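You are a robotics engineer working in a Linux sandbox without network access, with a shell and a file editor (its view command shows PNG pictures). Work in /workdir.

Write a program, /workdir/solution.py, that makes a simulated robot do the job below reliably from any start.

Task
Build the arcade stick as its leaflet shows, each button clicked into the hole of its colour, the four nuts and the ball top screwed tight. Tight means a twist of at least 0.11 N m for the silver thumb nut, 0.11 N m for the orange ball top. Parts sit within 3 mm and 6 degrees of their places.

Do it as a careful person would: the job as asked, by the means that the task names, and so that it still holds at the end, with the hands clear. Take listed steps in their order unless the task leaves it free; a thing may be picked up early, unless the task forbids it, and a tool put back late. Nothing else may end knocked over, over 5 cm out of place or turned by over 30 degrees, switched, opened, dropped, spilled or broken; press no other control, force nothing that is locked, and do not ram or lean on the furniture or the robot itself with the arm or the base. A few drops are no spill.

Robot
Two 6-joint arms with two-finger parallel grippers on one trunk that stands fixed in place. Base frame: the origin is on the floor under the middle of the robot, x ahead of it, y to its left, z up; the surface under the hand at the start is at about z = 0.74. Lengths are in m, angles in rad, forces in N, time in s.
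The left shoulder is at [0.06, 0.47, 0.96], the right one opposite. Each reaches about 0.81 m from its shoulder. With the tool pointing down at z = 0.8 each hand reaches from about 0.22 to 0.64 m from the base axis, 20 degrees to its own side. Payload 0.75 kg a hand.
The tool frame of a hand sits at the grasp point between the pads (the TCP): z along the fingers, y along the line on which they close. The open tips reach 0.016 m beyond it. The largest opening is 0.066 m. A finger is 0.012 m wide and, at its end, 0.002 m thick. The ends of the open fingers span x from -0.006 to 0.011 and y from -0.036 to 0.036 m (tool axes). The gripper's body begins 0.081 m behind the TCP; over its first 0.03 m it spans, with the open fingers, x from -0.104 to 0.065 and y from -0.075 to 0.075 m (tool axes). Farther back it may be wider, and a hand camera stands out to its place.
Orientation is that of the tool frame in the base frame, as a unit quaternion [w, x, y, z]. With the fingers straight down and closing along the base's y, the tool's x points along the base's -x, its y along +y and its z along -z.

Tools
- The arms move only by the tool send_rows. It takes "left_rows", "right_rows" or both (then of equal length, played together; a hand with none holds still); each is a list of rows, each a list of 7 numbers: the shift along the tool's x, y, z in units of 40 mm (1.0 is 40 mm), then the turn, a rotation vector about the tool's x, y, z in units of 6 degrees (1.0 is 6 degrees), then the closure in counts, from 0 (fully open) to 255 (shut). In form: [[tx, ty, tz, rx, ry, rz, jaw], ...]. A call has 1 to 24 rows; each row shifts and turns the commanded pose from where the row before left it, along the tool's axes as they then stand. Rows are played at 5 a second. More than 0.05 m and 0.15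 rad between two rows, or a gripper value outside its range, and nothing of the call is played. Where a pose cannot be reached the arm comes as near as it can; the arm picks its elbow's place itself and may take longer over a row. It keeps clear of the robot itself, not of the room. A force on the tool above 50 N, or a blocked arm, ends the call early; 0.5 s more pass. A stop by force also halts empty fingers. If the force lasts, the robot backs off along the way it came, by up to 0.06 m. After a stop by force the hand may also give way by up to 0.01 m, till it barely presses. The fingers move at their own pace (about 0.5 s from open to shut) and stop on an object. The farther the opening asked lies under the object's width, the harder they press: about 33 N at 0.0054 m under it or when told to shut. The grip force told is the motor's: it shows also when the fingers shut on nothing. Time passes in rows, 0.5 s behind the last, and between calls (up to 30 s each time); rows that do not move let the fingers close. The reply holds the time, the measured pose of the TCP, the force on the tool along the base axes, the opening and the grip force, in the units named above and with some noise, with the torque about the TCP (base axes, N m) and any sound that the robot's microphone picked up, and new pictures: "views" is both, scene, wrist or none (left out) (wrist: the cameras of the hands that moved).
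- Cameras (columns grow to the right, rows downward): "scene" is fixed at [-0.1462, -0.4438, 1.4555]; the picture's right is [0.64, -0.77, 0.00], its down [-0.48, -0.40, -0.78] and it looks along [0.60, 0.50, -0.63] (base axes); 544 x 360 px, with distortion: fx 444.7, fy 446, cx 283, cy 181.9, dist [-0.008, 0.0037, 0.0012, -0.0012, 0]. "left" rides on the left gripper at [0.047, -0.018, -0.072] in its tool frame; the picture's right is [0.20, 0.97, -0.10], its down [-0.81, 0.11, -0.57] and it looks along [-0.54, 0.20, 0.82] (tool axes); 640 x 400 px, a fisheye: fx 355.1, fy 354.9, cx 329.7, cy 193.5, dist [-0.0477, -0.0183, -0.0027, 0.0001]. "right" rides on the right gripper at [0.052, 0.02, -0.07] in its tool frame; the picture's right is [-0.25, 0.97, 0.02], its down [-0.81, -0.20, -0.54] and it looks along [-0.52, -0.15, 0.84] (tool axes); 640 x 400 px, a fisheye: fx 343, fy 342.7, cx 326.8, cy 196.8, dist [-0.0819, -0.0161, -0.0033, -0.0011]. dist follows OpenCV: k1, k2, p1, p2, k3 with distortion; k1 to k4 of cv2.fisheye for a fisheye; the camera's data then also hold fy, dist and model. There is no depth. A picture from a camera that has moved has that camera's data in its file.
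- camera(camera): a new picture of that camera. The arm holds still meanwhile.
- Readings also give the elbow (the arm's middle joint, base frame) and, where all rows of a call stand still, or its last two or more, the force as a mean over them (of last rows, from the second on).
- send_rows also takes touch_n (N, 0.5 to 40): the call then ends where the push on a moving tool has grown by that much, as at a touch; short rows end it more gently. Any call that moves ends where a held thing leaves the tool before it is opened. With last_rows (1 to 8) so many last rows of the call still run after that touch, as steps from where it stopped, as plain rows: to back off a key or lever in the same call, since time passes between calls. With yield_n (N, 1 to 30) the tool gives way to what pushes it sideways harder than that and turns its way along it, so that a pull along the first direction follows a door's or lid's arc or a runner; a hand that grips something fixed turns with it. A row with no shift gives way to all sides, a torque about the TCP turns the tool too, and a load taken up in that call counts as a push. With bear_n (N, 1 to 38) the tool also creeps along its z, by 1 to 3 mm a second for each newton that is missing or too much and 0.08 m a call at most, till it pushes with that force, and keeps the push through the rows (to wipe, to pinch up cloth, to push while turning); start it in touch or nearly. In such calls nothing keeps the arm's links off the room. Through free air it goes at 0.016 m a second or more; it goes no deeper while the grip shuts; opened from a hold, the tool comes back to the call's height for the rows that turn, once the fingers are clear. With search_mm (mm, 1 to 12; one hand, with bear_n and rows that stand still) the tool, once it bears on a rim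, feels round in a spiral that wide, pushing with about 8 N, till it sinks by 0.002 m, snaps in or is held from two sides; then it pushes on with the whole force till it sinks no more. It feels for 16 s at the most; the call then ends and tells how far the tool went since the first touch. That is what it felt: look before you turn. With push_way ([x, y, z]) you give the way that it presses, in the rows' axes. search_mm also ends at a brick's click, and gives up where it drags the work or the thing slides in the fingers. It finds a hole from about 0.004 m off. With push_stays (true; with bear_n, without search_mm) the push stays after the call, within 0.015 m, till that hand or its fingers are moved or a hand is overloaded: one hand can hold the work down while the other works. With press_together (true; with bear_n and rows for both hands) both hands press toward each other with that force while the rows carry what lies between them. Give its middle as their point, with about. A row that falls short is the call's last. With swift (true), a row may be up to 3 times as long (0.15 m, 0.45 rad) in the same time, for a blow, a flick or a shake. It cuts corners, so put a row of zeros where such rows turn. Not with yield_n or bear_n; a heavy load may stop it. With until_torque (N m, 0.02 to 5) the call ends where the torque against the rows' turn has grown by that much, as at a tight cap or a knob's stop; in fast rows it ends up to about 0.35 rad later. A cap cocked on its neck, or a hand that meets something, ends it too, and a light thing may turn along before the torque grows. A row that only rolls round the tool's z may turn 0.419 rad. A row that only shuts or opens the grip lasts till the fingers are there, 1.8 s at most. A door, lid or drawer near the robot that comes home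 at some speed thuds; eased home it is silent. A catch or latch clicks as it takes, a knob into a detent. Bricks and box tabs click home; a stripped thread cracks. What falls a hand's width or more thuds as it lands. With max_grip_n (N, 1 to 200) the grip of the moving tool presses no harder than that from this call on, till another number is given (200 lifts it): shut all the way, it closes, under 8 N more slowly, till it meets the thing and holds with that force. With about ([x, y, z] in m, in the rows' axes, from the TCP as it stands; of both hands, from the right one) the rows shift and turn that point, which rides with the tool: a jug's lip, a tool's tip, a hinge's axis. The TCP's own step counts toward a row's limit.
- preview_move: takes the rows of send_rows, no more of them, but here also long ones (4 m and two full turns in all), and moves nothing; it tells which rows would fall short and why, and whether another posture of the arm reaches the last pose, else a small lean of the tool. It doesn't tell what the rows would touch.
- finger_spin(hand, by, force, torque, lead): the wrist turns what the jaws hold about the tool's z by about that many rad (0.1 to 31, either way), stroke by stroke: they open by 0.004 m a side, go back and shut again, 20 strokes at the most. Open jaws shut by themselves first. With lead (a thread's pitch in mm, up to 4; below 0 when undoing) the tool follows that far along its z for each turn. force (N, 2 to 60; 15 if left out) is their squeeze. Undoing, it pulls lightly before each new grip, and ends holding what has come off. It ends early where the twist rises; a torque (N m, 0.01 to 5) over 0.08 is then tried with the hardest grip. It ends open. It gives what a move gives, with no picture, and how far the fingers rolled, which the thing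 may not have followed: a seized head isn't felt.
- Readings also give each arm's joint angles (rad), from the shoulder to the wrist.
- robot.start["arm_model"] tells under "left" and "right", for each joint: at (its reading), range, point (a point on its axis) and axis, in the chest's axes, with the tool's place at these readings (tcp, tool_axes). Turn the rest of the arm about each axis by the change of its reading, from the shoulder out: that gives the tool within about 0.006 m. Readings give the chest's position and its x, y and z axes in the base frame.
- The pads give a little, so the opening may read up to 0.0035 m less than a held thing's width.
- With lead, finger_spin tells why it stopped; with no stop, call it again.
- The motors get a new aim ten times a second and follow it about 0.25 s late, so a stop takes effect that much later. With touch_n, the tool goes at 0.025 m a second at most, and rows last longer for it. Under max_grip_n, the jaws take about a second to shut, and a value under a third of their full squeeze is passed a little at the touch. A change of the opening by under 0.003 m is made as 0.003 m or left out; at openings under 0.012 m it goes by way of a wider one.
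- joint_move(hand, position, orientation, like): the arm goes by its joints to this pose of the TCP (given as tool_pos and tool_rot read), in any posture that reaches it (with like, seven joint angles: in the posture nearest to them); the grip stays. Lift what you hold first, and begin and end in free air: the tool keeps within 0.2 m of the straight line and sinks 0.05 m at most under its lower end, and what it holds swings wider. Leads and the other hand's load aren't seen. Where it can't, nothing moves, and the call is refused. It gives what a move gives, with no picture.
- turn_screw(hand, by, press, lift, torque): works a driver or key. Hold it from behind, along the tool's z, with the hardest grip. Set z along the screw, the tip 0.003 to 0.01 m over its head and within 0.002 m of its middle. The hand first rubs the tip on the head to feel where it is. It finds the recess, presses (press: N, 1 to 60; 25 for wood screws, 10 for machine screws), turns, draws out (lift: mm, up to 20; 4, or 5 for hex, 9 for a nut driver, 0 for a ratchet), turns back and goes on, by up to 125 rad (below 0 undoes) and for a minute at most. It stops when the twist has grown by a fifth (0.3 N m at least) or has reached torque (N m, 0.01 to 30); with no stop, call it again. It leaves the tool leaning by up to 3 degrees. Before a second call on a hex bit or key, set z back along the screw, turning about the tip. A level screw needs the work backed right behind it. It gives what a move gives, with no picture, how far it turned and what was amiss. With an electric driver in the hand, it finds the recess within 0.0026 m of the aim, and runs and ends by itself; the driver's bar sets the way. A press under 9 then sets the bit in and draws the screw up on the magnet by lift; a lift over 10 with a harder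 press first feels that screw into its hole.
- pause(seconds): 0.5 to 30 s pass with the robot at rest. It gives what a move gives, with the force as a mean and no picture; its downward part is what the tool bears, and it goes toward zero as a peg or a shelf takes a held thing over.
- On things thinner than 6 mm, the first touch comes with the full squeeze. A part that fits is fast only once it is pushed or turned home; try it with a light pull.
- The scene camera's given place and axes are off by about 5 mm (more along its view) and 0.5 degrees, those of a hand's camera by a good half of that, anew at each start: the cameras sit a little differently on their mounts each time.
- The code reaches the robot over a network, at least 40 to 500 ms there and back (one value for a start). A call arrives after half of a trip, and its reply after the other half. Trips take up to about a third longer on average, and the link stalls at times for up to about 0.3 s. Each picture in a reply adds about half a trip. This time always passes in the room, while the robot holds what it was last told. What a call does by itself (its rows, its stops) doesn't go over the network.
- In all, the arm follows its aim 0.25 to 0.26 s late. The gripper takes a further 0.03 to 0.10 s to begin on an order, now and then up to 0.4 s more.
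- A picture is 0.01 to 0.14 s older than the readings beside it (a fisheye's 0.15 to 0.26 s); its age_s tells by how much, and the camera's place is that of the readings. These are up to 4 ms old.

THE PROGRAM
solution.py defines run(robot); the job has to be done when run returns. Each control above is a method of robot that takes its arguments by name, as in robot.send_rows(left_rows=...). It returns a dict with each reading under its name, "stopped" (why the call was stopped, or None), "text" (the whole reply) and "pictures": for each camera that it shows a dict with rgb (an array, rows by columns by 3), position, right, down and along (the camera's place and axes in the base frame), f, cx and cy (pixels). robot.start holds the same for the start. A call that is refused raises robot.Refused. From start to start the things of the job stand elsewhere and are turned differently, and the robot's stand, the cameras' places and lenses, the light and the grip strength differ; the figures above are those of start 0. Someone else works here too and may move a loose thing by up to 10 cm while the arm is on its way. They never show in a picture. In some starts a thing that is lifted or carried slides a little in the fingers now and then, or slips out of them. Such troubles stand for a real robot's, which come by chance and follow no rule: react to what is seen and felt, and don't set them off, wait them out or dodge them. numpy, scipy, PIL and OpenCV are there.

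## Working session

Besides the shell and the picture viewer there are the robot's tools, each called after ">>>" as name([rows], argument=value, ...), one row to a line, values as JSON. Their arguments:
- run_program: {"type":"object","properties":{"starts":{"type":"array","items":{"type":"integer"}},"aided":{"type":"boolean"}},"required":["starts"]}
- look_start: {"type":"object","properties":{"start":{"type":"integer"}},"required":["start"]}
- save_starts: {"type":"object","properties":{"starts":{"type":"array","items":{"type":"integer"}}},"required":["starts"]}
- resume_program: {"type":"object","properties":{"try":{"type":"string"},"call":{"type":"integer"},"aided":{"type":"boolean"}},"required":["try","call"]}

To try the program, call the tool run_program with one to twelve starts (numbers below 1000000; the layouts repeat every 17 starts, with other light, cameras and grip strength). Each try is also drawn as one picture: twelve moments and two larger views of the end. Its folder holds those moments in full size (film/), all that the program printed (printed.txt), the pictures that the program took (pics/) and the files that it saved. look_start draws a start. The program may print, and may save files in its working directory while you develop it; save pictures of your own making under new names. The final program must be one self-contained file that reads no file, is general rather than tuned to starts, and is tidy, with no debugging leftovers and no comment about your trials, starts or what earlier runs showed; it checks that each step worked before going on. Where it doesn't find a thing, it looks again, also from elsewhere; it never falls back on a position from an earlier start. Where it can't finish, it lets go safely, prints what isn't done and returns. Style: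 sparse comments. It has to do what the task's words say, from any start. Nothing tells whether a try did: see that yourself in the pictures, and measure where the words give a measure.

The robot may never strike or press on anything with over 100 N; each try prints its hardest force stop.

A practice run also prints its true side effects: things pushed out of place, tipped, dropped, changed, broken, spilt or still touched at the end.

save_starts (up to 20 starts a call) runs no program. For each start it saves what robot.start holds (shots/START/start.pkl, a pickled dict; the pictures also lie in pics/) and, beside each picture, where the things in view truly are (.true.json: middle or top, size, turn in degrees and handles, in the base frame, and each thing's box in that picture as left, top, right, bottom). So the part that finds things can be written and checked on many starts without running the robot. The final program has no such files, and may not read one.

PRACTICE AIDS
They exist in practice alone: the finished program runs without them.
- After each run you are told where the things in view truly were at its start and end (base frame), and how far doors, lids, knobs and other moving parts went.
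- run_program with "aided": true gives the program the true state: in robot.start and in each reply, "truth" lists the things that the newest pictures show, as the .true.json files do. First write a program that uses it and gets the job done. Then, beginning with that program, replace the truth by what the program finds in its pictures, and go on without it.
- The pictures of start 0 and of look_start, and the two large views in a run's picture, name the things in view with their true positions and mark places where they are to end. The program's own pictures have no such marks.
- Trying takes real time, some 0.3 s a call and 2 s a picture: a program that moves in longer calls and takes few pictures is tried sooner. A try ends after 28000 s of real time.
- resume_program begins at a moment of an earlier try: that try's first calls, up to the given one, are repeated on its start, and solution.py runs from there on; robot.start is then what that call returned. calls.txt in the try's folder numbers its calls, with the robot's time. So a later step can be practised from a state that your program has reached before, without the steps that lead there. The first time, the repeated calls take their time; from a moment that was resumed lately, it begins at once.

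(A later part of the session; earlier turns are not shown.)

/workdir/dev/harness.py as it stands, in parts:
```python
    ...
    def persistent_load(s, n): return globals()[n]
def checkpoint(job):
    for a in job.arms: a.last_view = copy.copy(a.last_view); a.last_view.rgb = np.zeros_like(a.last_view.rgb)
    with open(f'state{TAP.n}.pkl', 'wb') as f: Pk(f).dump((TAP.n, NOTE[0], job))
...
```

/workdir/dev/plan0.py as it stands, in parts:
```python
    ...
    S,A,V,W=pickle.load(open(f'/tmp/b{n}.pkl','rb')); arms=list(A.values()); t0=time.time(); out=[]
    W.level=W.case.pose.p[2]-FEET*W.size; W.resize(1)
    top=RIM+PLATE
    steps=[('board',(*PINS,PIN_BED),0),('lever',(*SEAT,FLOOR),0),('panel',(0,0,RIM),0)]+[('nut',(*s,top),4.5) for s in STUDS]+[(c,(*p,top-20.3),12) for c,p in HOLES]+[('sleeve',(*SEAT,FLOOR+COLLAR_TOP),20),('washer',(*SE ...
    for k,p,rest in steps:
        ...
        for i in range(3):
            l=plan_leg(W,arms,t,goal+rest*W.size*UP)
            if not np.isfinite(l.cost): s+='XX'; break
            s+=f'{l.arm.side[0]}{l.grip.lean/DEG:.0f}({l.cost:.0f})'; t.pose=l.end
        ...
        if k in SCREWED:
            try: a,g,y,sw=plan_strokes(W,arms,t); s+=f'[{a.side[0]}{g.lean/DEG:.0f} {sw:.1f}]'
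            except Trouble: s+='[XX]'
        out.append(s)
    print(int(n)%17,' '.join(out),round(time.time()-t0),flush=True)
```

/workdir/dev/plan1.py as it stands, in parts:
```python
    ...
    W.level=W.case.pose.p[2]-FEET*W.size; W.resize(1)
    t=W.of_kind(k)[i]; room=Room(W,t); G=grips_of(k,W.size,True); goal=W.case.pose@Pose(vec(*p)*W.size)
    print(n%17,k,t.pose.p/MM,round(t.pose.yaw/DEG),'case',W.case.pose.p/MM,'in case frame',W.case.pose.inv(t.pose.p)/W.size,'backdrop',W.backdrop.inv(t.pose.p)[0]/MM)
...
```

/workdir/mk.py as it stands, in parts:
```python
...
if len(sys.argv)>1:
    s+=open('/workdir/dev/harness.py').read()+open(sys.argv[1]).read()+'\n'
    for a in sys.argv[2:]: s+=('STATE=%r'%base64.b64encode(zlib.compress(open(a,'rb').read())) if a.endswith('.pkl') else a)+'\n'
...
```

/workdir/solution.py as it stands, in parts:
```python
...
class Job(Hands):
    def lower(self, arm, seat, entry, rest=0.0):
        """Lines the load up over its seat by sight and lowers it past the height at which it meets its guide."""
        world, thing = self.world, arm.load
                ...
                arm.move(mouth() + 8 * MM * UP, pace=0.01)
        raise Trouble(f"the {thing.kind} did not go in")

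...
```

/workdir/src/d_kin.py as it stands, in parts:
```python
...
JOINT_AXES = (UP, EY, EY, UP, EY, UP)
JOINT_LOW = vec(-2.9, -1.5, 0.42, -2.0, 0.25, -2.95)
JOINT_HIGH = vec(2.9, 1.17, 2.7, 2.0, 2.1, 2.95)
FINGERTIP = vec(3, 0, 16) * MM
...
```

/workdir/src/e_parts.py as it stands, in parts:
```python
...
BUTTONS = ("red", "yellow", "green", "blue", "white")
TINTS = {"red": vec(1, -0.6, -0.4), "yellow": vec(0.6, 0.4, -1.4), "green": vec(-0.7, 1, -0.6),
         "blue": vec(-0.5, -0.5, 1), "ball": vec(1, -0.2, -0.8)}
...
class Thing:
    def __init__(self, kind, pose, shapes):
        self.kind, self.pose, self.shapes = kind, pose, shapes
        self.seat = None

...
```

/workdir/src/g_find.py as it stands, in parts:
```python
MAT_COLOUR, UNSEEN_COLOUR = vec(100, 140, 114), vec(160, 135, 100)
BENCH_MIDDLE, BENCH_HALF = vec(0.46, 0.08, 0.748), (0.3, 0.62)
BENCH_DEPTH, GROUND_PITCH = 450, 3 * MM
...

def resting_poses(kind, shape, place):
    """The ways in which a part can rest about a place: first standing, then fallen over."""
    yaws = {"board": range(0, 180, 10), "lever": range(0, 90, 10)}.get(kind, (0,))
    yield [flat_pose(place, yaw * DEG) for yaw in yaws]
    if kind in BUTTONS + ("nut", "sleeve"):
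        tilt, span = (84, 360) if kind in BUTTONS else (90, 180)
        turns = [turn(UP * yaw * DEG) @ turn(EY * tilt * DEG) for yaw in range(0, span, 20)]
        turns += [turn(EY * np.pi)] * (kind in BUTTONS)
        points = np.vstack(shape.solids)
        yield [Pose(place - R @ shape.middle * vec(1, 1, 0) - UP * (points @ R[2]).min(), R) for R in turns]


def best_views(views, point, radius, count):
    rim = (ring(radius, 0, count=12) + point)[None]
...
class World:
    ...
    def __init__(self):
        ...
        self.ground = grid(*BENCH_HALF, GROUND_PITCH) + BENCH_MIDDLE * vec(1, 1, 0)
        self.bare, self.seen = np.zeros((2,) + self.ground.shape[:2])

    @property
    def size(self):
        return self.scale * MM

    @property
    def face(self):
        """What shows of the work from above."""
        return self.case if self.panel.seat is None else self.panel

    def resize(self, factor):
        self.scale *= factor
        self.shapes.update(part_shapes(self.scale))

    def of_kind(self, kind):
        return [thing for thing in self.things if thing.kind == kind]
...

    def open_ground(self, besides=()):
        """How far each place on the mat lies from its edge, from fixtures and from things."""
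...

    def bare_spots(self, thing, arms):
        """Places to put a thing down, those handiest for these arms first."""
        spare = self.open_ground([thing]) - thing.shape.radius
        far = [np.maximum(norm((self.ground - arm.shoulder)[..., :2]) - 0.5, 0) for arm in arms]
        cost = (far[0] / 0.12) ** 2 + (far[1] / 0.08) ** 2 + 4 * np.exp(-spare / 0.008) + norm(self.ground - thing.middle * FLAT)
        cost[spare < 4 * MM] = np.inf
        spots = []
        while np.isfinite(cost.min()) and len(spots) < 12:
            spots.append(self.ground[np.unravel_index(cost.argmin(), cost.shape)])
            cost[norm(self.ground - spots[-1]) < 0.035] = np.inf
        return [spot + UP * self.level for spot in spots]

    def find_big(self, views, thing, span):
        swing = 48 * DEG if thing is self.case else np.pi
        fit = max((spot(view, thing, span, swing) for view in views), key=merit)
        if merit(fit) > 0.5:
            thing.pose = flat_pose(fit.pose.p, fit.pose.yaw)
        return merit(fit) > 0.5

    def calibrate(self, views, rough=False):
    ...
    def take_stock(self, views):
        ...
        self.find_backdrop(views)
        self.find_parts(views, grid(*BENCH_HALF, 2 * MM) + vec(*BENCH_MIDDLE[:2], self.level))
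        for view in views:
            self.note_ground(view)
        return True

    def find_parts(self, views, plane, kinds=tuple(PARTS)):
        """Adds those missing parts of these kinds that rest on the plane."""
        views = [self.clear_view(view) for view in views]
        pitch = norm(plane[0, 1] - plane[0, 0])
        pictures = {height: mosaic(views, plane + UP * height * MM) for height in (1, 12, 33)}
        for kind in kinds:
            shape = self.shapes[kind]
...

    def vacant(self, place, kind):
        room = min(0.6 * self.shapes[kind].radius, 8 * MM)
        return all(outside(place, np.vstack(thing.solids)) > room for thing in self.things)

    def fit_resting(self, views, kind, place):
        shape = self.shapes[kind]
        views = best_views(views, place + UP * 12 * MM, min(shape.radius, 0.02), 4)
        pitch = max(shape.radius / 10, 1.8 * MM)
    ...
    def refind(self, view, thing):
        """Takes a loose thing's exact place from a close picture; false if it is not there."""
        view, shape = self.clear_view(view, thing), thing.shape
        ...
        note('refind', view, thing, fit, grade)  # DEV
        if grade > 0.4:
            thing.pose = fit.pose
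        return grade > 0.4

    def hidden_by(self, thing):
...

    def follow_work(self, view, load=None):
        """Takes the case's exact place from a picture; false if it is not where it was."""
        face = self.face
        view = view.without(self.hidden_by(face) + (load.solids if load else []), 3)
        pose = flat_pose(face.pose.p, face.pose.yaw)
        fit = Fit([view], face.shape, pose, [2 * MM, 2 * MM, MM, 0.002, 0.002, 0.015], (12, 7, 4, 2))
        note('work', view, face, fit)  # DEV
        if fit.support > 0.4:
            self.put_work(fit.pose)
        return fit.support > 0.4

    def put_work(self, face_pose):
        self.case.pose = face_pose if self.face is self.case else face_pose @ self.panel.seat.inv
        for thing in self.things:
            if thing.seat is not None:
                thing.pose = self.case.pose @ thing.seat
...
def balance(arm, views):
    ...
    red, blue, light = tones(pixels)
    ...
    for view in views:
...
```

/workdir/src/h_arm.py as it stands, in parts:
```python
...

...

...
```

View /workdir/v/a.png

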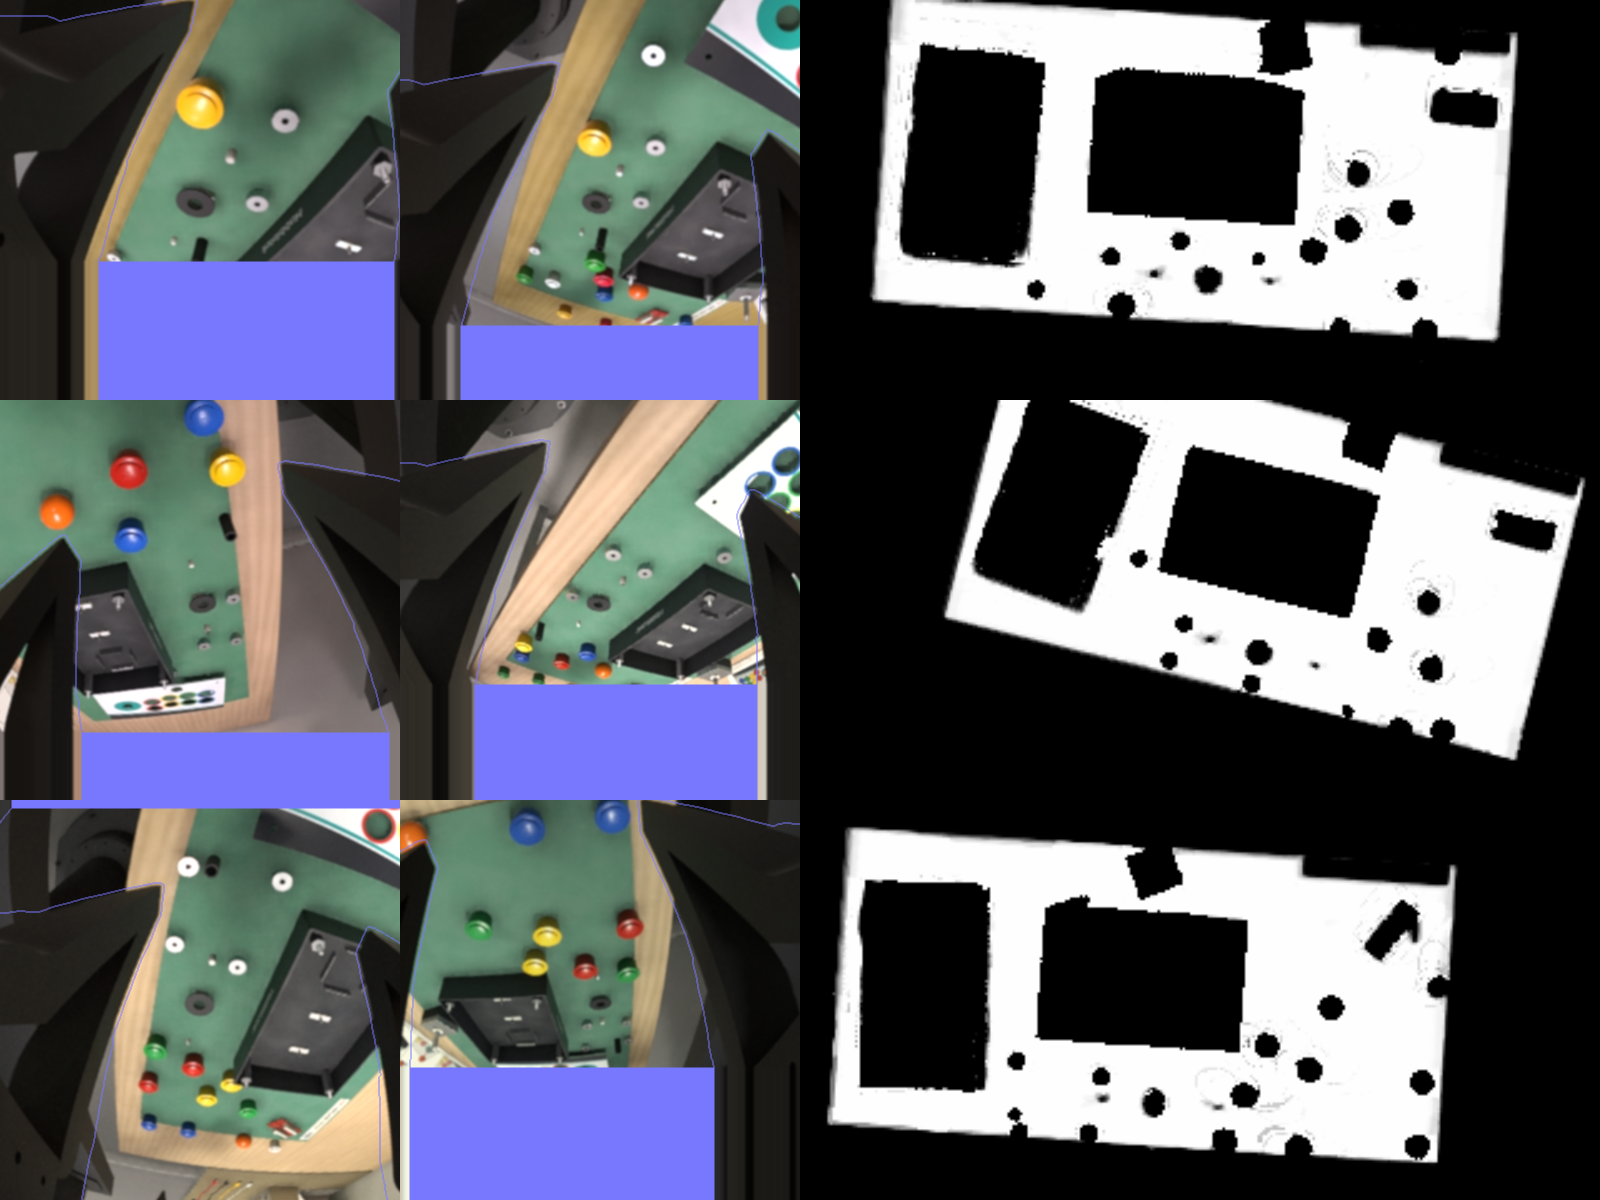

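```bash
cd /workdir && cat > /tmp/e.py <<'EOF'
import sys; sys.path.insert(0,'/workdir/dev')
from ed import *
# kinematics
sub('d','''JOINT_LOW = vec(-2.9, -1.5, 0.42, -2.0, 0.25, -2.95)
JOINT_HIGH = vec(2.9, 1.17, 2.7, 2.0, 2.1, 2.95)''','''JOINT_LOW = vec(-2.85, -1.45, 0.48, -1.95, 0.2, -2.89)
JOINT_HIGH = vec(2.85, 1.21, 2.65, 1.95, 2.04, 2.89)
JOINT_SPARE = vec(0.15, 0.01, 0.15, 0.15, 0.12, 0.12)''')
sub('h','np.clip(aim, JOINT_LOW - 0.1, JOINT_HIGH + 0.04)','np.clip(aim, JOINT_LOW - JOINT_SPARE, JOINT_HIGH + JOINT_SPARE)')
put('h','Tight','''
class Astray(Trouble):
    """A thing is not where it was believed to be."""
''')
put('h','course','''
    def course(self, start, goal, pace):
        """Joint angles that take the tool along a straight line while the wrist's joints turn evenly."""
        ends = [self.inverse(pose) for pose in (start, goal)]
        count = int(max(norm(goal.p - start.p), 0.3 * abs(ends[1] - ends[0]).max()) / pace) + 1
        course = np.linspace(*ends, count + 1)[1:]
        for q, point in zip(course, np.linspace(start.p, goal.p, count + 1)[1:-1]):
            for _ in range(4):
                q[:3] = self.inverse(self.drawn_in(Pose(point, self.forward(q).R)))[:3]
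        return course - self.offsets
''')
put('h','play','''
    def play(self, aims, jaw=None, **options):
        """Sends joint aims as rows, after setting the jaw if one is given."""
        rows = [row for aim in aims for row in self.rows_to(aim, "swift" in options)]
        if jaw is not None:
            self.jaw, rows = jaw, [np.zeros(6)] + rows
        for start in range(0, len(rows), 24):
            reply = self.send(rows[start:start + 24], **options)
            if reply["stopped"] or "short" in reply["text"]:
                self.lose_step()
                raise Trouble(f"the {self.side} arm: {reply['stopped'] or 'out of reach'}")
            if self.load is not None and not self.holding:
                raise Trouble(f"the {self.load.kind} slipped out of the fingers")
        return reply
''')
sub('h','''    def call(self, control, **arguments):
        reply = getattr(self.robot, control)(**arguments)
        self.read(reply)
        return reply
''','''    @property
    def holding(self):
        return self.load is not None and self.opening > 3 * MM

    def call(self, control, **arguments):
        try:
            reply = getattr(self.robot, control)(**arguments)
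        except self.robot.Refused as refusal:
            self.lose_step()
            raise Trouble(f"the {self.side} arm refused: {refusal}") from None
        self.read(reply)
        self.clicks += any(sound in reply["text"].partition("heard")[2] for sound in ("snap", "click"))
        return reply
''')
sub('h','self.robot, self.jaw, self.load, self.hold = robot, WIDEST, None, None','self.robot, self.jaw, self.clicks = robot, WIDEST, 0\n        self.load = self.hold = self.grasp = self.origin = self.last_view = None')
# parts
put('e','squared','''
    @property
    def squared(self):
        """The pose stood plumb or, for a part on its side, rolled until its y is level."""
        if np.sin(self.pose.tilt) < 0.5:
            plumb = UP * np.sign(self.pose.axis[2])
            return self.pose.turned(turn_onto(self.pose.axis, plumb), self.pose(1.5 * self.shape.middle))
        return Pose(self.pose.p, turn(UP * heading(self.pose.axis)) @ turn(EY * self.pose.tilt))
''')
# finding
sub('g','vec(0.46, 0.08, 0.748), (0.3, 0.62)','vec(0.46, 0.08, 0.748), (0.3, 0.72)')
put('g','resting_poses','''
def resting_poses(kind, shape, place):
    """The ways in which a part can rest about a place: first standing, then on its side, then on its head."""
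    yaws = {"board": range(0, 180, 10), "lever": range(0, 90, 10)}.get(kind, (0,))
    groups = [[turn(UP * yaw * DEG) for yaw in yaws]]
    if kind in BUTTONS + REVERSIBLE:
        tilt, span = (84, 360) if kind in BUTTONS else (90, 180)
        groups.append([turn(UP * yaw * DEG) @ turn(EY * tilt * DEG) for yaw in range(0, span, 20)])
    if kind in BUTTONS:
        groups.append([turn(EY * np.pi)])
    points = np.vstack(shape.solids)
    return [[Pose(place - R @ shape.middle * FLAT - UP * (points @ R[2]).min(), R) for R in turns] for turns in groups]
''')
sub('e','TINTS = {','SCREWED, REVERSIBLE = ("nut", "ball"), ("nut", "sleeve")\nTINTS = {')
sub('i','SCREWED = ("nut", "ball")\n','')
put('g','open_ground','''
    def open_ground(self, besides):
        """How far each place on the mat lies from its edge, from fixtures and from things."""
        free = np.uint8(self.bare > 0.78 * self.seen)
        for thing in self.things:
            near = norm((self.ground - thing.middle)[..., :2]) < thing.shape.radius + 0.03
            if thing is not besides:
                free[near] &= outside(self.ground[near], np.vstack(thing.solids)) > 0
        return cv2.distanceTransform(free, cv2.DIST_L2, 5) * GROUND_PITCH
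''')
put('g','bare_spots','''
    def bare_spots(self, thing, arms):
        """Poses in which to put a thing down within the reach of both these arms."""
        groups = resting_poses(thing.kind, thing.shape, UP * self.level)
        poses = groups[0][::3] + (groups[1][::2] if thing.pose.tilt > 0.5 and groups[1:] else [])
        far = sum((np.maximum(norm((self.ground - arm.shoulder)[..., :2]) - 0.5, 0) / 0.1) ** 2 for arm in arms)
        far += norm(self.ground - thing.middle * FLAT)
        ground, spots = self.open_ground(thing), []
        for pose in poses:
            footprint = outside(grid(0.05, 0.05, GROUND_PITCH), pose(np.vstack(thing.shape.solids))) < 0
            spare = cv2.erode(ground, np.uint8(footprint))
            cost = np.where(spare > 5 * MM, far + 4 * np.exp(-spare / 0.008), np.inf)
            for _ in range(max(12 // len(poses), 6)):
                if np.isfinite(cost.min()):
                    place = self.ground[np.unravel_index(cost.argmin(), cost.shape)]
                    cost[norm(self.ground - place) < 0.04] = np.inf
                    spots.append(pose + place)
        return spots
''')
sub('g','''        self.find_parts(views, grid(*BENCH_HALF, 2 * MM) + vec(*BENCH_MIDDLE[:2], self.level))
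        for view in views:
            self.note_ground(view)
        return True
''','''        self.find_loose(views)
        return True

    def find_loose(self, views):
        self.things = [thing for thing in self.things if thing.kind not in PARTS or thing.seat is not None]
        plane = grid(*BENCH_HALF, 2 * MM) + vec(*BENCH_MIDDLE[:2], self.level)
        for _ in range(2):
            self.find_parts([self.clear_view(view) for view in views], plane, PARTS)
        self.bare, self.seen = np.zeros((2,) + self.ground.shape[:2])
        for view in views:
            self.note_ground(view)

    def review(self, views, kind):
        """Finds everything loose anew; a part of the given kind may also have fallen onto the work."""
        face, hidden = self.face, self.hidden_by(None)
        uncovered = [view.without(hidden, 2) for view in views]
        for thing in dict.fromkeys((face, self.panel)):
            rough = max((spot(view, thing, 0.12, 32 * DEG) for view in uncovered), key=merit)
            if merit(rough) < 0.4 and thing is not face:
                rough = max((spot(view, thing, 0.3, np.pi) for view in uncovered), key=merit)
            fit = max((Fit(best_views(uncovered, pose.p, 0.09, 5), thing.shape, pose, [4 * MM] * 3 + [0.02] * 3)
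                       for pose in (thing.pose, rough.pose)), key=lambda fit: fit.support)
            log('review', thing.kind, merit(rough), fit.support, (fit.pose.p - thing.pose.p) / MM)  # DEV
            if fit.support > 0.45:
                thing.pose = fit.pose
        self.put_work(flat_pose(face.pose.p, face.pose.yaw))
        self.find_loose(views)
        if kind in PARTS:
            top = face.pose((grid(122, 77, 2) + UP * (FLOOR if face is self.case else PLATE)) * self.size)
            self.find_parts(uncovered, top, [kind])
''')
sub('g','''        self.bare, self.seen = np.zeros((2,) + self.ground.shape[:2])

    @property
    def size''','''        self.bare = self.seen = self.level = self.backdrop = None
        self.misses = []

    @property
    def size''')
sub('g','''    def find_parts(self, views, plane, kinds=tuple(PARTS)):
        """Adds those missing parts of these kinds that rest on the plane."""
        views = [self.clear_view(view) for view in views]
        pitch = norm(plane[0, 1] - plane[0, 0])
        pictures = {height: mosaic(views, plane + UP * height * MM) for height in (1, 12, 33)}
''','''    def find_parts(self, views, plane, kinds):
        """Adds those missing parts of these kinds that rest on the plane."""
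        kinds = [kind for kind in kinds if len(self.of_kind(kind)) < PARTS[kind]]
        pitch = norm(plane[0, 1] - plane[0, 0])
        pictures = {height: mosaic(views, plane + UP * height * MM) for height in (1, 12, 33) if kinds}
''')
put('g','vacant','''
    def vacant(self, place, kind):
        room = min(0.6 * self.shapes[kind].radius, 8 * MM)
        solids = [solid for thing in self.things if thing is not self.case for solid in thing.solids]
        solids.append(self.case.pose(box((-125, 125), (-80, 80), (FLOOR,)) * self.size))
        return all(outside(place, solid) > room or solid[:, 2].max() < place[2] + 2 * MM for solid in solids)
''')
put('g','follow_work','''
    def follow_work(self, view, load=None):
        """Takes the case's exact place from a picture."""
        face, slack = self.face, [2 * MM, 2 * MM, MM, 0.002, 0.002, 0.015]
        view = view.without(self.hidden_by(face) + (load.solids if load else []), 3)
        fit = Fit([view], face.shape, flat_pose(face.pose.p, face.pose.yaw), slack, (12, 7, 4, 2))
        if fit.support < 0.6:
            rough = spot(view, face, 0.025, 8 * DEG).pose
            wider = Fit([view], face.shape, flat_pose(rough.p * FLAT + face.pose.p * UP, rough.yaw), slack, (12, 7, 4, 2))
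            fit = wider if wider.support > fit.support + 0.05 else fit
        note('work', view, face, fit)  # DEV
        if fit.support < 0.4:
            raise Astray("the case is not where it was")
        self.put_work(fit.pose)
''')
sub('g','''        """Takes a loose thing's exact place from a close picture; false if it is not there."""''','''        """Takes a loose thing's exact place from a close picture."""''')
sub('g','''        if grade > 0.4:
            thing.pose = fit.pose
        return grade > 0.4
''','''        if grade < 0.4:
            raise Astray(f"the {thing.kind} is not where it was")
        thing.pose = fit.pose
''')
sub('g','''    arm.gain = MAT_COLOUR / np.median(pixels[(red + blue < -0.25) & (red < -0.08) & (light > -0.9)], axis=0)
    for view in views:
        view.rgb *= np.float32(arm.gain)''','''    factor = MAT_COLOUR / np.median(pixels[(red + blue < -0.25) & (red < -0.08) & (light > -0.9)], axis=0)
    arm.gain = arm.gain * factor
    for view in views:
        view.rgb *= np.float32(factor)''')
# planning
sub('i','[0, 8, 16, 24, 32, 40, 48, 56, 64, -12, -24, -36, -48, -60]','[0, 8, 16, 24, 32, 40, 46, 52, 58, 64, -12, -24, -36, -46, -56]')
put('i','Grip','''
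class Grip:
    """A way to hold a part: where the pads meet it (mm), how wide it is there and how the hand stands to it."""

    def __init__(self, size, point, width, yaw, lean, pad, spare=7, cost=0.0, final=True):
        self.point, self.width, self.lean, self.cost, self.final = vec(*point) * size, width * size, lean, cost, final
        self.opening = min(self.width + 2 * spare * MM, WIDEST)
        self.pad = vec(pad[0], 0, pad[1]) * MM
        self.tool = hand_pose(self.point, yaw, lean) @ Pose(-self.pad)
''')
put('i','hole_grips','''
def hole_grips(size, pairs, cost):
    """Grips on the panel with each finger in a hole."""
    grips = []
    for pair, lean, side in itertools.product(pairs, LEANS, (-np.pi / 2, np.pi / 2)):
        a, b = (vec(*HOLES[index][1], PLATE / 2) for index in pair)
        grips.append(Grip(size, (a + b) / 2, norm(a - b) - 28.5, heading(a - b) + side, lean, (3, 10), cost=cost))
    return grips
''')
put('i','grips_of','''
def grips_of(kind, size, tilt=0.0):
    if kind == "panel":
        return hole_grips(size, ((0, 3), (1, 2)), 0) + hole_grips(size, ((0, 1), (0, 2)), 1)
    if kind == "board":
        return ([Grip(size, (0, 0, 8), 30, yaw, lean, (3, 13.5)) for yaw in (0, np.pi) for lean in LEANS]
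                + [Grip(size, (0, y, 8), 44, np.pi / 2, lean, (3, 13.5), 5, 0.7, False)
                   for y in (-11.5, 11.5) for lean in LEANS])
    if kind == "lever":
        return [Grip(size, (0, 0, 62), 9, yaw * DEG, lean, (2, 8), 10) for yaw in range(0, 90, 15) for lean in LEANS]
    height, width, pad = {"nut": (10, 19, (3, 11.5)), "ball": (17, 34.2, (2, 9)), "sleeve": (24, 13, (3, 12.5)),
                          "washer": (1, 36, (3, 13)), "white": (21.2, 27, (3, 12))}.get(kind, (21.2, 33, (3, 12)))
    if tilt > 2.3:
        return [Grip(size, (0, 0, 11), width - 5.2, 0, lean * DEG, pad) for lean in (-145, -135, -125, 125, 135, 145)]
    grips = [Grip(size, (0, 0, height), width, 0, lean, pad) for lean in LEANS]
    if kind in SCREWED:
        grips[0] = Grip(size, (0, 0, height), width, 0, 0, (0, pad[1]))
    return grips + [Grip(size, (0, 0, height), width, 0, tilt, pad, final=False)] * bool(tilt > 0.5)
''')
sub('i','''        return np.inf if gap < 0 else 4 * np.exp(-gap / (3 * MM))
''','''        missed = sum((miss.R[:, 1] @ tool.R[:, 1]) ** 4 for miss in self.world.misses if norm(miss.p - tool.p) < 0.015)
        return np.inf if gap < 0 else 4 * np.exp(-gap / (3 * MM)) + 2 * missed
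''')
put('i','strain','''
def strain(arm, tools):
    """How awkward poses are for an arm; infinite where they are out of reach."""
    spare = LONGEST - np.maximum(arm.stretch(tools), arm.stretch(tools + 0.04 * UP))
    margins = arm.margins(tools)
    cost = ((np.pi - tools.tilt) ** 2 * 3 + np.exp(-spare.clip(0) / 0.012) + 0.1 * (np.pi - margins[..., 5])
            + np.exp(-margins.clip(0) / vec(0.03, 0.03, 0.03, 0.25, 0.25, 0.25)).sum(-1))
    return np.where((spare > 3 * MM) & (margins.min(-1) > 0), cost, np.inf)
''')
sub('i','24 if pose.tilt < 0.5 else 2','24 if np.sin(pose.tilt) < 0.5 else 2')
put('i','Leg','''
class Leg:
    """One arm takes a part from its start to an end with one grip."""

    def __init__(self, starts, ends, final=True):
        self.cost, self.final = np.inf, final
        for key, (cost, start) in starts.items():
            if key in ends and cost + ends[key][0] < self.cost:
                (self.arm, self.grip), self.start, self.end, self.cost = key, start, ends[key][1], cost + ends[key][0]
''')
put('i','cheapest','''
def cheapest(found, count):
    return sorted(found, key=lambda key: found[key][0])[:count]
''')
put('i','plan_leg','''
def plan_leg(world, arms, thing, goal):
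    """The leg to the goal or, where that is hard, to a bare spot from which it is easy."""
    room, kind, pose = Room(world, thing), thing.kind, thing.squared
    grips = grips_of(kind, world.size, pose.tilt)
    starts = ways(room, arms, kind, pose, grips)
    if kind in REVERSIBLE and pose.tilt > 0.5:
        for key, way in ways(room, arms, kind, pose.turned(turn(UP * np.pi), thing.middle), grips).items():
            starts[key] = min(way, starts.get(key, way), key=first)
    ends = ways(room, arms, kind, goal, [grip for grip in grips if grip.final])
    best, detour, on_head = Leg(starts, ends), RELAY_COST * (2 if kind == "ball" else 1), pose.tilt > 2.3
    if kind == "panel" or not starts or not (ends or on_head):
        return best
    giver, taker = cheapest(starts, 1)[0], cheapest(ends or starts, 1)[0]
    if on_head or best.cost > starts[giver][0] + ends[taker][0] + detour:
        for spot in world.bare_spots(thing, [giver[0], taker[0]]):
            stops = {}
            for arm, grip in cheapest(starts, 12) + cheapest(ends, 12):
                stops.update(ways(room, [arm], kind, spot, [grip]))
            leg = Leg(starts, stops, False)
            leg.cost += detour + (0 if on_head else Leg(stops, ends).cost)
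            best = min(best, leg, key=lambda leg: leg.cost)
    return best
''')
sub('i','grips_of(thing.kind, world.size, True)','grips_of(thing.kind, world.size)')
sub('i',"and the part's headings at both ends of it","the part's heading at its start, and its sweep")
after('i','plan_strokes','''
def plan_press(world, arms, thing, handy):
    """The arm and pose that bear on a button most nearly upright; the wrist is stiff only in the arm's own plane."""
    room, top, options = Room(world, thing), thing.pose(2 * thing.shape.middle), []
    for arm, lean in itertools.product(arms, LEANS[LEANS >= 0]):
        pose = hand_pose(top, heading(top - arm.shoulder), lean) @ Pose(-FINGERTIP)
        options.append((strain(arm, pose) + room.crowding(pose, 0) + 0.7 * (arm is not handy), (arm, pose)))
    return min(options, key=first)[1]
''')
# hands
put('j','survey','''
    def tour(self, arm):
        """Pictures from all of an arm's lookouts, which lie a little elsewhere each time."""
        poses = [arm.drawn_in(lookout(*(spot + DETOURS[self.tours % len(DETOURS)]))) for spot in LOOKOUTS[arm.side]]
        arm.jaw, views = WIDEST, []
        arm.jump(poses[0])
        for pose in poses:
            if arm.margins(pose).min() > -0.1:
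                arm.move(pose, pose)
                views.append(arm.look())
        arm.move(self.rest(arm))
        return views

    def survey(self):
        self.arms[0].jump(self.rest(self.arms[0]))
        views = []
        for arm in self.arms[::-1]:
            own = self.tour(arm)
            arm.find_mount(own)
            for view in own:
                arm.settle(view)
                view.mask_fingers()
            balance(arm, own)
            views += own
        self.tours += 1
        if not self.world.take_stock(views):
            raise Trouble("the case or the panel was not found")
        log('survey', len(self.world.things), self.world.scale, [arm.offsets / DEG for arm in self.arms])  # DEV

    def look_around(self, kind):
        self.engage(None)
        self.world.review([view for arm in self.arms for view in self.tour(arm)], kind)
        self.tours += 1
        log('looked around', [(t.kind, (t.pose.p / MM).round().tolist(), round(t.pose.tilt / DEG)) for t in self.world.of_kind(kind) if t.seat is None], len(self.world.things))  # DEV

    def engage(self, arm):
        """Sends the other arm to its rest."""
        if self.busy not in (None, arm):
            self.travel(self.busy, self.rest(self.busy))
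        self.busy = arm
''')
sub('j','self.world, self.busy = World(), None','self.world, self.busy, self.tours = World(), None, 0')
sub('j',' in degrees. The first is also where it waits.',' in degrees.')
sub('j','''              (.53, -.3, .94, 90, 0, 0))}
''','''              (.53, -.3, .94, 90, 0, 0))}
DETOURS = np.array([(0, 0, 0, 0, 0, 0), (-.02, .04, -.015, 15, 0, 0), (-.01, -.04, -.015, -15, 8, 0)])
''')
put('j','travel','''
    def travel(self, arm, goal):
        """Goes to a pose over the things in between, as low as is safe."""
        self.engage(arm)
        room, goal = Room(self.world, arm.load), arm.drawn_in(goal)
        for rise in np.arange(0, 0.16, 0.012):
            height = max(arm.tool.p[2], goal.p[2]) + rise
            over = [arm.drawn_in(pose + UP * (height - pose.p[2])) for pose in (arm.tool, goal)]
            if room.clear(arm, [arm.forward(q + arm.offsets) for q in arm.course(*over, 0.012)], 12 * MM):
                break
        if not arm.in_step:
            arm.move(over[0])
            arm.jump(over[0])
        stairs = [goal + UP * step for step in (0.024, 0.01) if goal.p[2] + step < height - 5 * MM]
        arm.move(*over, over[1], *stairs, goal)
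''')
put('j','view_work','''
    def look_at(self, arm, point, marks, like, distance):
        """Looks at a point from where many of the marks show, with the hand turned nearly like the given pose."""
        room, outlook, options = Room(self.world, arm.load), arm.outlook(), []
        yaws = np.r_[like.yaw + np.pi + vec(-80, -40, 0, 40, 80) * DEG, heading(point - arm.shoulder)]
        turns = [like.R] + [hand_pose(point, yaw, lean * DEG).R for yaw in yaws for lean in (-20, -5, 10, 25, 40)]
        for R, farther, aside in itertools.product(turns, (1, 1.25, 1.6), (-0.5, 0, 0.5)):
            pose = arm.gaze(R, point, distance * farther, aside)
            share = outlook.sample(pose.inv(marks)[None])[1].mean()
            options.append((0.3 / (share + 0.02) + norm(turn_of(R @ like.R.T)) + 8 * norm(pose.p - like.p), pose))
        for _, pose in sorted(options, key=first):
            if np.isfinite(strain(arm, pose)) and room.clear(arm, [pose], 10 * MM):
                self.travel(arm, pose)
                return arm.look()
        raise Trouble(f"the {arm.side} hand has no free view")

    def view_work(self, arm, point, like):
        face = self.world.face
        return self.look_at(arm, point, face.pose(face.shape.lines[::3, 0]), like, 0.15)
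''')
put('j','pick','''
    def pick(self, arm, thing, grip):
        arm.jaw, shape = grip.opening, thing.shape
        view = self.look_at(arm, (thing.middle + thing.pose(grip.point)) / 2, np.vstack(thing.solids),
                            thing.pose @ grip.tool, 0.12 + shape.height / 2 + shape.radius / 3)
        self.world.misses.append(thing.pose @ grip.tool)
        self.world.refind(view, thing)
        goal = thing.squared @ grip.tool
        self.travel(arm, goal + 7 * MM * UP)
        arm.reach(goal, (1.2 if thing.kind in SCREWED else 1.8) * MM)
        if (arm.tool.p - goal.p)[2] > 4 * MM:
            raise Trouble(f"the fingers did not get down to the {thing.kind}")
        arm.grip(0)
        log('gripped', thing.kind, arm.opening / MM, grip.width / MM, goal.inv(arm.tool.p) / MM)  # DEV
        if abs(arm.opening + 1.5 * MM - grip.width) > 4 * MM:
            raise Trouble(f"the fingers missed the {thing.kind}")
        hold = arm.tool.inv @ thing.pose
        arm.load, arm.hold, arm.grasp, arm.origin = thing, hold - EY * hold(grip.point)[1], grip, thing.pose
        arm.move(goal + 0.035 * UP, pace=0.015)
        self.world.misses.pop()
        self.check_hold(arm, arm.look())
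''')
sub('j','''        if arm.opening < arm.grasp.width - 6 * MM:
            raise Trouble(f"the {thing.kind} slipped out of the fingers")
''','')
put('j','let_go','''
    def let_go(self, arm):
        if arm.load is not None:
            arm.load.pose, arm.load = arm.tool @ arm.hold, None
        opening = arm.jaw if arm.jaw > arm.opening - MM else min(arm.opening + 9 * MM, WIDEST)
        arm.move(arm.drawn_in(arm.tool + 0.03 * UP), pace=0.015, jaw=opening)
''')
put('j','put_down','''
    def put_down(self, arm, pose):
        thing, goal = arm.load, pose @ arm.hold.inv
        self.travel(arm, goal + 0.012 * UP)
        arm.move(goal + 4 * MM * UP, pace=0.01)
        arm.move(goal - 0.5 * MM * UP, pace=0.004, free=False, push=1.5)
        self.let_go(arm)
        thing.pose = Pose(thing.pose.p * FLAT + pose.p * UP, pose.R)
''')
put('j','fetch','''
    def fetch(self, things, goal):
        """Gets one of these parts into a hand that can bring it to the goal; gives the last leg of the way."""
        for _ in range(4):
            leg, thing = min(((plan_leg(self.world, self.arms, thing, goal), thing) for thing in things),
                             key=lambda plan: plan[0].cost)
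            if not np.isfinite(leg.cost):
                raise Astray(f"there is no way to bring the {thing.kind} to its place")
            log('LEG', thing.kind, leg.arm.side, round(leg.grip.lean / DEG), leg.final, leg.start.p / MM, leg.end.p / MM, leg.cost)  # DEV
            thing.pose, things = leg.start, [thing]
            self.pick(leg.arm, thing, leg.grip)
            if leg.final:
                return leg
            self.put_down(leg.arm, leg.end)
        raise Trouble(f"the {things[0].kind} did not get within reach")
''')
EOF
python3 /tmp/e.py; cat > src/k_job.py <<'EOF'


# For each threaded part: its pitch, and the squeeze (N) for running it down and for tightening it.
THREADS = {"nut": (0.8 * MM, 11, 200), "ball": (1.0 * MM, 8, 11)}
THREAD_LENGTH = 5.8 * 2 * np.pi
TIGHT, SLIPPING = 0.18, 0.14


class Step:
    """A part's place on the case, and the heights (mm) above it at which it meets its guide and is let go."""

    def __init__(self, kind, place, level, entry, release):
        self.kind, self.place, self.entry, self.release = kind, vec(*place, level), entry * UP, release * UP
        self.thing, self.done = None, False


def leaflet():
    """The steps stage by stage; within a stage the order is free."""
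    top = RIM + PLATE
    buttons = [Step(colour, place, top - 20.3, 20.3, 12) for colour, place in HOLES]
    return [[Step("board", PINS, PIN_BED, 10, 0)], [Step("lever", SEAT, FLOOR, 10, 0)], [Step("panel", (0, 0), RIM, 13.5, 0)],
            [Step("nut", stud, top, 10.5, 4.5) for stud in STUDS[::-1]], buttons[:8], buttons[8:],
            [Step("sleeve", SEAT, FLOOR + COLLAR_TOP, 34.5, 20)], [Step("washer", SEAT, top, 27.5, 8)],
            [Step("ball", SEAT, FLOOR + SHOULDER, 10, 5)]]


class Job(Hands):
    def __init__(self, robot):
        super().__init__(robot)
        self.stages, self.astray = leaflet(), False

    def build(self):
        for attempt in range(3):
            try:
                if self.world.backdrop is None:
                    self.survey()
            except Trouble:
                if attempt == 2:
                    raise
        for stage in self.stages:
            waiting, troubles, upset = [step for step in stage if not step.done], 0, None
            while waiting:
                try:
                    if upset is not None:
                        self.recover(upset.kind)
                    upset = None
                    checkpoint(self)  # DEV
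                    self.mount(waiting[0])
                    waiting.pop(0).done = True
                except Trouble as trouble:
                    print(f"Setback: {trouble}")
                    setback(self, trouble)  # DEV
                    troubles, upset = troubles + 1, upset or waiting[0]
                    self.astray |= isinstance(trouble, Astray)
                    if troubles > 6 + len(stage):
                        raise
                    if troubles % 3 == 0:
                        waiting.append(waiting.pop(0))

    def mount(self, step):
        if step.thing is None or step.thing.seat is None:
            step.thing = self.bring(step)
        if step.kind in BUTTONS:
            self.click(step.thing)
        elif step.kind in SCREWED:
            self.screw(step.thing)
        self.inspect(step.thing)

    def empty_hands(self):
        """Takes back what is still held to where it came from, and lifts the fingers clear."""
        arm = self.busy
        if arm is not None and arm.holding:
            arm.move(arm.drawn_in(arm.tool + 0.04 * UP), pace=0.015)
            self.put_down(arm, arm.origin)
        elif arm is not None:
            if arm.load is not None:
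                arm.load.pose, arm.load, self.astray = arm.origin, None, True
            self.let_go(arm)

    def recover(self, kind):
        self.empty_hands()
        if self.astray:
            self.look_around(kind)
            self.astray = False

    def retire(self):
        for _ in range(3):
            try:
                self.empty_hands()
                return self.engage(None)
            except Trouble as trouble:
                print(f"Setback: {trouble}")

    def bring(self, step):
        """Puts a part of the step's kind on its seat, unless one has fallen there."""
        world, seat = self.world, Pose(step.place * self.world.size)
        things = [thing for thing in world.of_kind(step.kind) if thing.seat is None]
        if not things:
            raise Astray(f"no loose {step.kind} was found")
        for thing in things:
            off = (world.case.pose @ seat).inv @ thing.pose
            askew = wrap(off.yaw, 2 * np.pi / SYMMETRY.get(step.kind, 360))
            if norm(off.p[:2]) < 3 * MM and off.p[2] < (step.release[2] + 3) * MM and max(off.tilt, abs(askew)) < 0.1:
                thing.seat = flat_pose(seat.p, off.yaw - askew)
                return thing
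        leg = self.fetch(things, world.case.pose @ seat + step.release * world.size)
        thing, seat = leg.arm.load, Pose(seat.p, world.case.pose.R.T @ leg.end.R)
        self.lower(leg.arm, seat, step.entry * world.size, step.release * world.size)
        self.let_go(leg.arm)
        thing.seat, thing.pose = seat, world.case.pose @ seat
        return thing

    def lower(self, arm, seat, entry, release):
        """Lines the load up over its seat by sight and lowers it past the height at which it meets its guide."""
        world, thing = self.world, arm.load

        def mouth():
            return world.case.pose @ seat @ arm.hold.inv + entry

        def height():
            log('  at', (arm.tool(FINGERTIP) - mouth()(FINGERTIP)) / MM)  # DEV
            return (arm.tool.p - mouth().p)[2]

        for _ in range(3):
            if thing is world.panel:
                self.travel(arm, mouth() + 0.045 * UP)
                self.check_hold(arm, arm.look())
            else:
                view = self.view_work(arm, world.case.pose(seat.p), mouth())
                self.check_hold(arm, view)
                world.follow_work(view, thing)
            self.travel(arm, mouth() + 0.014 * UP)
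            for width in (1.5 * MM, 2.5 * MM):
                arm.reach(mouth() + 4 * MM * UP, 1.2 * MM, 2)
                height()  # DEV
                arm.move(mouth() - MM * UP, pace=0.004, free=False, push=1.5)
                if height() > -2 * MM:
                    arm.rub(mouth(), width)
                if height() < -MM:
                    arm.move(mouth() - entry + release, pace=0.004, free=False, push=2)
                    if height() < (release - entry)[2] + 3 * MM:
                        return
                arm.move(mouth() + 8 * MM * UP, pace=0.01)
        raise Trouble(f"the {thing.kind} did not go in")

    def click(self, thing):
        """Presses a button with the shut fingertips, harder and harder, until it is heard to snap in."""
        arm, goal = plan_press(self.world, self.arms, thing, self.busy)
        arm.jaw = 4 * MM
        self.travel(arm, goal + 0.014 * UP)
        arm.reach(goal + 5 * MM * UP, 2.5 * MM, 2)
        arm.clicks, heights = 0, []
        for force in (8, 20, 30, 38):
            reply = arm.move(goal, pace=0.004, free=False, push=force)
            heights.append((arm.tool(FINGERTIP) - goal(FINGERTIP))[2])
            log('  pressed', force, (arm.tool(FINGERTIP) - goal(FINGERTIP)) / MM, reply[arm.side + '_force'])  # DEV
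            if arm.clicks or heights[-1] < -5 * MM:
                break
        arm.move(goal + 0.02 * UP, pace=0.01)
        if abs(heights[-1]) > 5 * MM:
            thing.seat = None
            raise Astray(f"the {thing.kind} button is not in its hole")
        if not arm.clicks and heights[0] - heights[-1] < 0.8 * MM:
            raise Trouble(f"the {thing.kind} button did not click")

    def screw(self, thing):
        """Runs a part down its thread with a light grip that slips if it seats, then tightens it step by step."""
        world, (pitch, light, firm) = self.world, THREADS[thing.kind]
        arm, grip, yaw, sweep = plan_strokes(world, self.arms, thing)
        log('STROKES', arm.side, grip.lean / DEG, sweep)  # DEV
        home, row, twists = thing.pose.p, 0.2 if grip.lean else 0.42, [0.0] * 3

        def frame(angle):
            rise = pitch * max(THREAD_LENGTH - thing.turned - angle, 0) / (2 * np.pi)
            return flat_pose(world.case.pose(thing.seat.p) + rise * UP, yaw - angle)

        def follow():
            """The case creeps on the mat, but the part is always midway between the pads."""
            across = arm.tool.R[:, 1] * FLAT
            world.put_work(world.face.pose + across * (across @ (arm.tool(grip.pad) - thing.pose.p)))

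        def swing(start, end, tool, step, back=0 * UP, **options):
            angles = np.linspace(start, end, int(abs(end - start) / step) + 2)[1:]
            reply = arm.move(*[frame(a) @ tool + back * a / sweep for a in angles], pace=1, swift=True, **options)
            if end: log('  swing', thing.turned, end, (frame(end) @ tool).inv(arm.tool.p) / MM, reply[arm.side + '_finger_force'], reply[arm.side + '_moment'][2], (thing.pose.p - home)[:2] / MM)  # DEV
            return reply[arm.side + "_moment"][2]

        def tight():
            return min(twists[-2:]) > TIGHT or np.mean(twists[-3:]) > SLIPPING and min(twists[-3:]) > SLIPPING / 2

        arm.jaw = grip.opening
        self.travel(arm, frame(0) @ grip.tool + 8 * MM * UP)
        arm.reach(frame(0) @ grip.tool, 1.5 * MM)
        limit = max(thing.turned, THREAD_LENGTH) + 3 * np.pi
        while True:
            running, angle = thing.turned < THREAD_LENGTH - 0.3, 0.0
            arm.grip(0, max_grip_n=light if running else firm)
            if abs(arm.opening + MM - grip.width) > 4 * MM:
                thing.seat, thing.turned = None, 0.0
                raise Astray(f"the {thing.kind} is not on its thread")
            follow()
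            held = frame(0).inv @ arm.tool
            if running:
                angle = min(sweep, THREAD_LENGTH - thing.turned)
                arm.drags.append(swing(0, angle, held, row, 0.15 * (home - thing.pose.p) * FLAT, free=False))
            while not running and angle < sweep - 0.1 and not tight():
                start, angle = angle, min(angle + (0.1 if twists[-1] > TIGHT else 0.4), sweep)
                twists.append(swing(start, angle, held, row, free=False) - np.median(arm.drags))
            follow()
            thing.turned += angle
            if tight() or thing.turned > limit:
                break
            swing(angle, 0, grip.tool, max(row, 0.3), jaw=grip.opening)
        self.let_go(arm)
        if not tight():
            raise Trouble(f"the {thing.kind} did not get tight")

    def inspect(self, thing):
        """Looks whether a part sits on its seat."""
        world, arm = self.world, self.busy or min(self.arms, key=lambda arm: norm(arm.shoulder - thing.pose.p))
        if thing.kind in BUTTONS:
            return
        arm.jaw = WIDEST
        view = self.view_work(arm, thing.pose.p, arm.tool)
        if thing is world.panel:
            fit = Fit([view.without(world.hidden_by(thing))], thing.shape, thing.pose, [4 * MM] * 3 + [0.04] * 3, (14, 8, 4, 2))
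            sits = abs(fit.pose.p - thing.pose.p)[2] < 4 * MM and fit.pose.tilt < 1.5 * DEG
        else:
            world.follow_work(view, thing)
            view = view.without(world.hidden_by(thing))
            pose = scan([view], thing.shape, [thing.pose], np.arange(12)[:, None] * MM * UP, MM)[0]
            fit = max((Fit([view], thing.shape, start, [0.2 * MM, 0.2 * MM, 3 * MM] + [0.005] * 3, (5, 3, 2))
                       for start in (thing.pose, pose)), key=merit)
            sits = norm(fit.pose.p - thing.pose.p) < 3 * MM
        note('inspect', view, thing, fit)  # DEV
        if not sits or fit.support < 0.33:
            thing.seat = None
            raise Astray(f"the {thing.kind} does not sit in its place")
        if thing is world.panel:
            world.put_work(flat_pose(fit.pose.p, fit.pose.yaw))


def run(robot):
    job = Job(robot)
    try:
        job.build()
    except Trouble as trouble:
        print(f"Giving up: {trouble}")
    job.retire()
    undone = [step.kind for stage in job.stages for step in stage if not step.done]
    print("Not done: " + ", ".join(undone) if undone else "The arcade stick is assembled.")
EOF
cat > /tmp/e.py <<'EOF'
import sys; sys.path.insert(0,'/workdir/dev')
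from ed import *
sub('e','self.seat = None','self.seat, self.turned = None, 0.0')
sub('h','self.robot, self.jaw, self.clicks = robot, WIDEST, 0','self.robot, self.jaw, self.clicks, self.drags = robot, WIDEST, 0, []')
sub('j','        arm.grip(0)\n','        arm.grip(0, max_grip_n=200)\n')
sub('dev/plan0.py',"    W.level=W.case.pose.p[2]-FEET*W.size; W.resize(1)\n","    W.resize(1); W.misses=[]\n")
sub('dev/plan0.py',"for s in STUDS]","for s in STUDS[::-1]]")
sub('dev/plan0.py',"if not np.isfinite(l.cost): s+='XX'; break","if not np.isfinite(l.cost): s+='XXXXXXXX'; break")
sub('dev/plan0.py',"        out.append(s)\n","        if 'X' in s or '_' in s or k in('board','lever','panel') or l.cost>4.5 or k in SCREWED and sw<2: out.append(s)\n")
sub('dev/harness.py',"def checkpoint(job):\n","def setback(job, e):\n    log('SETBACK', e)\ndef checkpoint(job):\n")
EOF
python3 /tmp/e.py; cat > dev/full.py <<'EOF'
def run(robot):
    import traceback
    job=begin(robot,STATE)
    try: job.build()
    except Trouble as e: log('GIVING UP',e)
    except Exception: log('CRASH',traceback.format_exc()); return
    job.retire(); log('END',[s.kind for st in job.stages for s in st if not s.done],round(time.time()-T0))
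EOF
cd dev; export OMP_NUM_THREADS=1; (python3 stageb.py 102 103 104 105 106 107 108 109 > /tmp/s1.txt 2>&1 &) ; python3 stageb.py 110 111 112 113 114 115 117 118 > /tmp/s2.txt 2>&1; sleep 15; cat /tmp/s1.txt /tmp/s2.txt | grep -v "True 20\|rej" | cut -c1-250; python3 plan0.py 102 103 104 105 106 107 108 109 110 111 112 113 114 115 117 118
```

```text
0 boa:r-36(4) lev:r46(8)l0(0) pan:l8(1) nut:l40(5)[r40 1.5] 3
1 boa:r16(2) lev:r40(4) pan:l32(3) nut:l32(3)[l40 0.7] bal:r46(5)[l32 1.8] 1
2 boa:r8(5)l16(1) lev:r24(4)l0(0) pan:l0(0) 3
3 boa:r8(5)l16(2) lev:l40(4) pan:l0(1) nut:l32(3)[l40 1.5] nut_l52(5)[l0 5.8] blu_r40(5) 3
4 boa:r32(3) lev:r8(3)l0(0) pan:l0(0) nut:l24(3)[r32 1.8] 2
5 boa:r0(5)l16(1) lev:l40(4) pan:l0(0) nut:l32(3)[r40 1.6] 3
6 boa:r-24(3) lev:r24(4)l8(0) pan:l16(1) nut:r40(4)[r32 1.8] nut:l16(1)[l24 2.0] gre_r40(5) 2
7 boa:r24(2) lev:r16(4)l8(0) pan:l0(0) nut:l32(3)[r32 2.0] bal:r46(5)[l0 5.8] 1
8 boa:r16(2) lev:r40(4) pan:l8(1) nut:r16(1)[r16 2.0] 2
9 boa:r0(11)l40(8) lev:r16(4)l8(1) pan:l16(1) nut:l40(5)[r40 1.2] nut:l24(2)[l32 1.8] gre:r40(5) whi_r52(7) 3
10 boa:r8(4)l0(0) lev:l16(1) pan:l0(0) nut:l-24(3)[l32 1.7] whi_r46(5) 3
11 boa:r-36(8)l0(1) lev:l24(2) pan:l0(0) red_l-46(4) gre_r40(7)l0(1) whi_l46(5) sle_l52(5) 4
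12 boa:r0(5)l16(1) lev:l24(2) pan:l0(0) nut:l24(2)[l32 1.7] 2
13 boa:r24(2) lev:r40(4) pan:XXXXXXXX nut:l32(3)[l40 0.7] bal:r46(5)[l32 1.8] 1
15 boa:r16(2) lev:r40(4) pan:l16(2) nut:l24(2)[l32 1.9] sle_l52(5) 1
16 boa:r32(7)l16(1) lev:l52(8) pan:l0(0) nut:l32(3)[l40 1.4] 3
```

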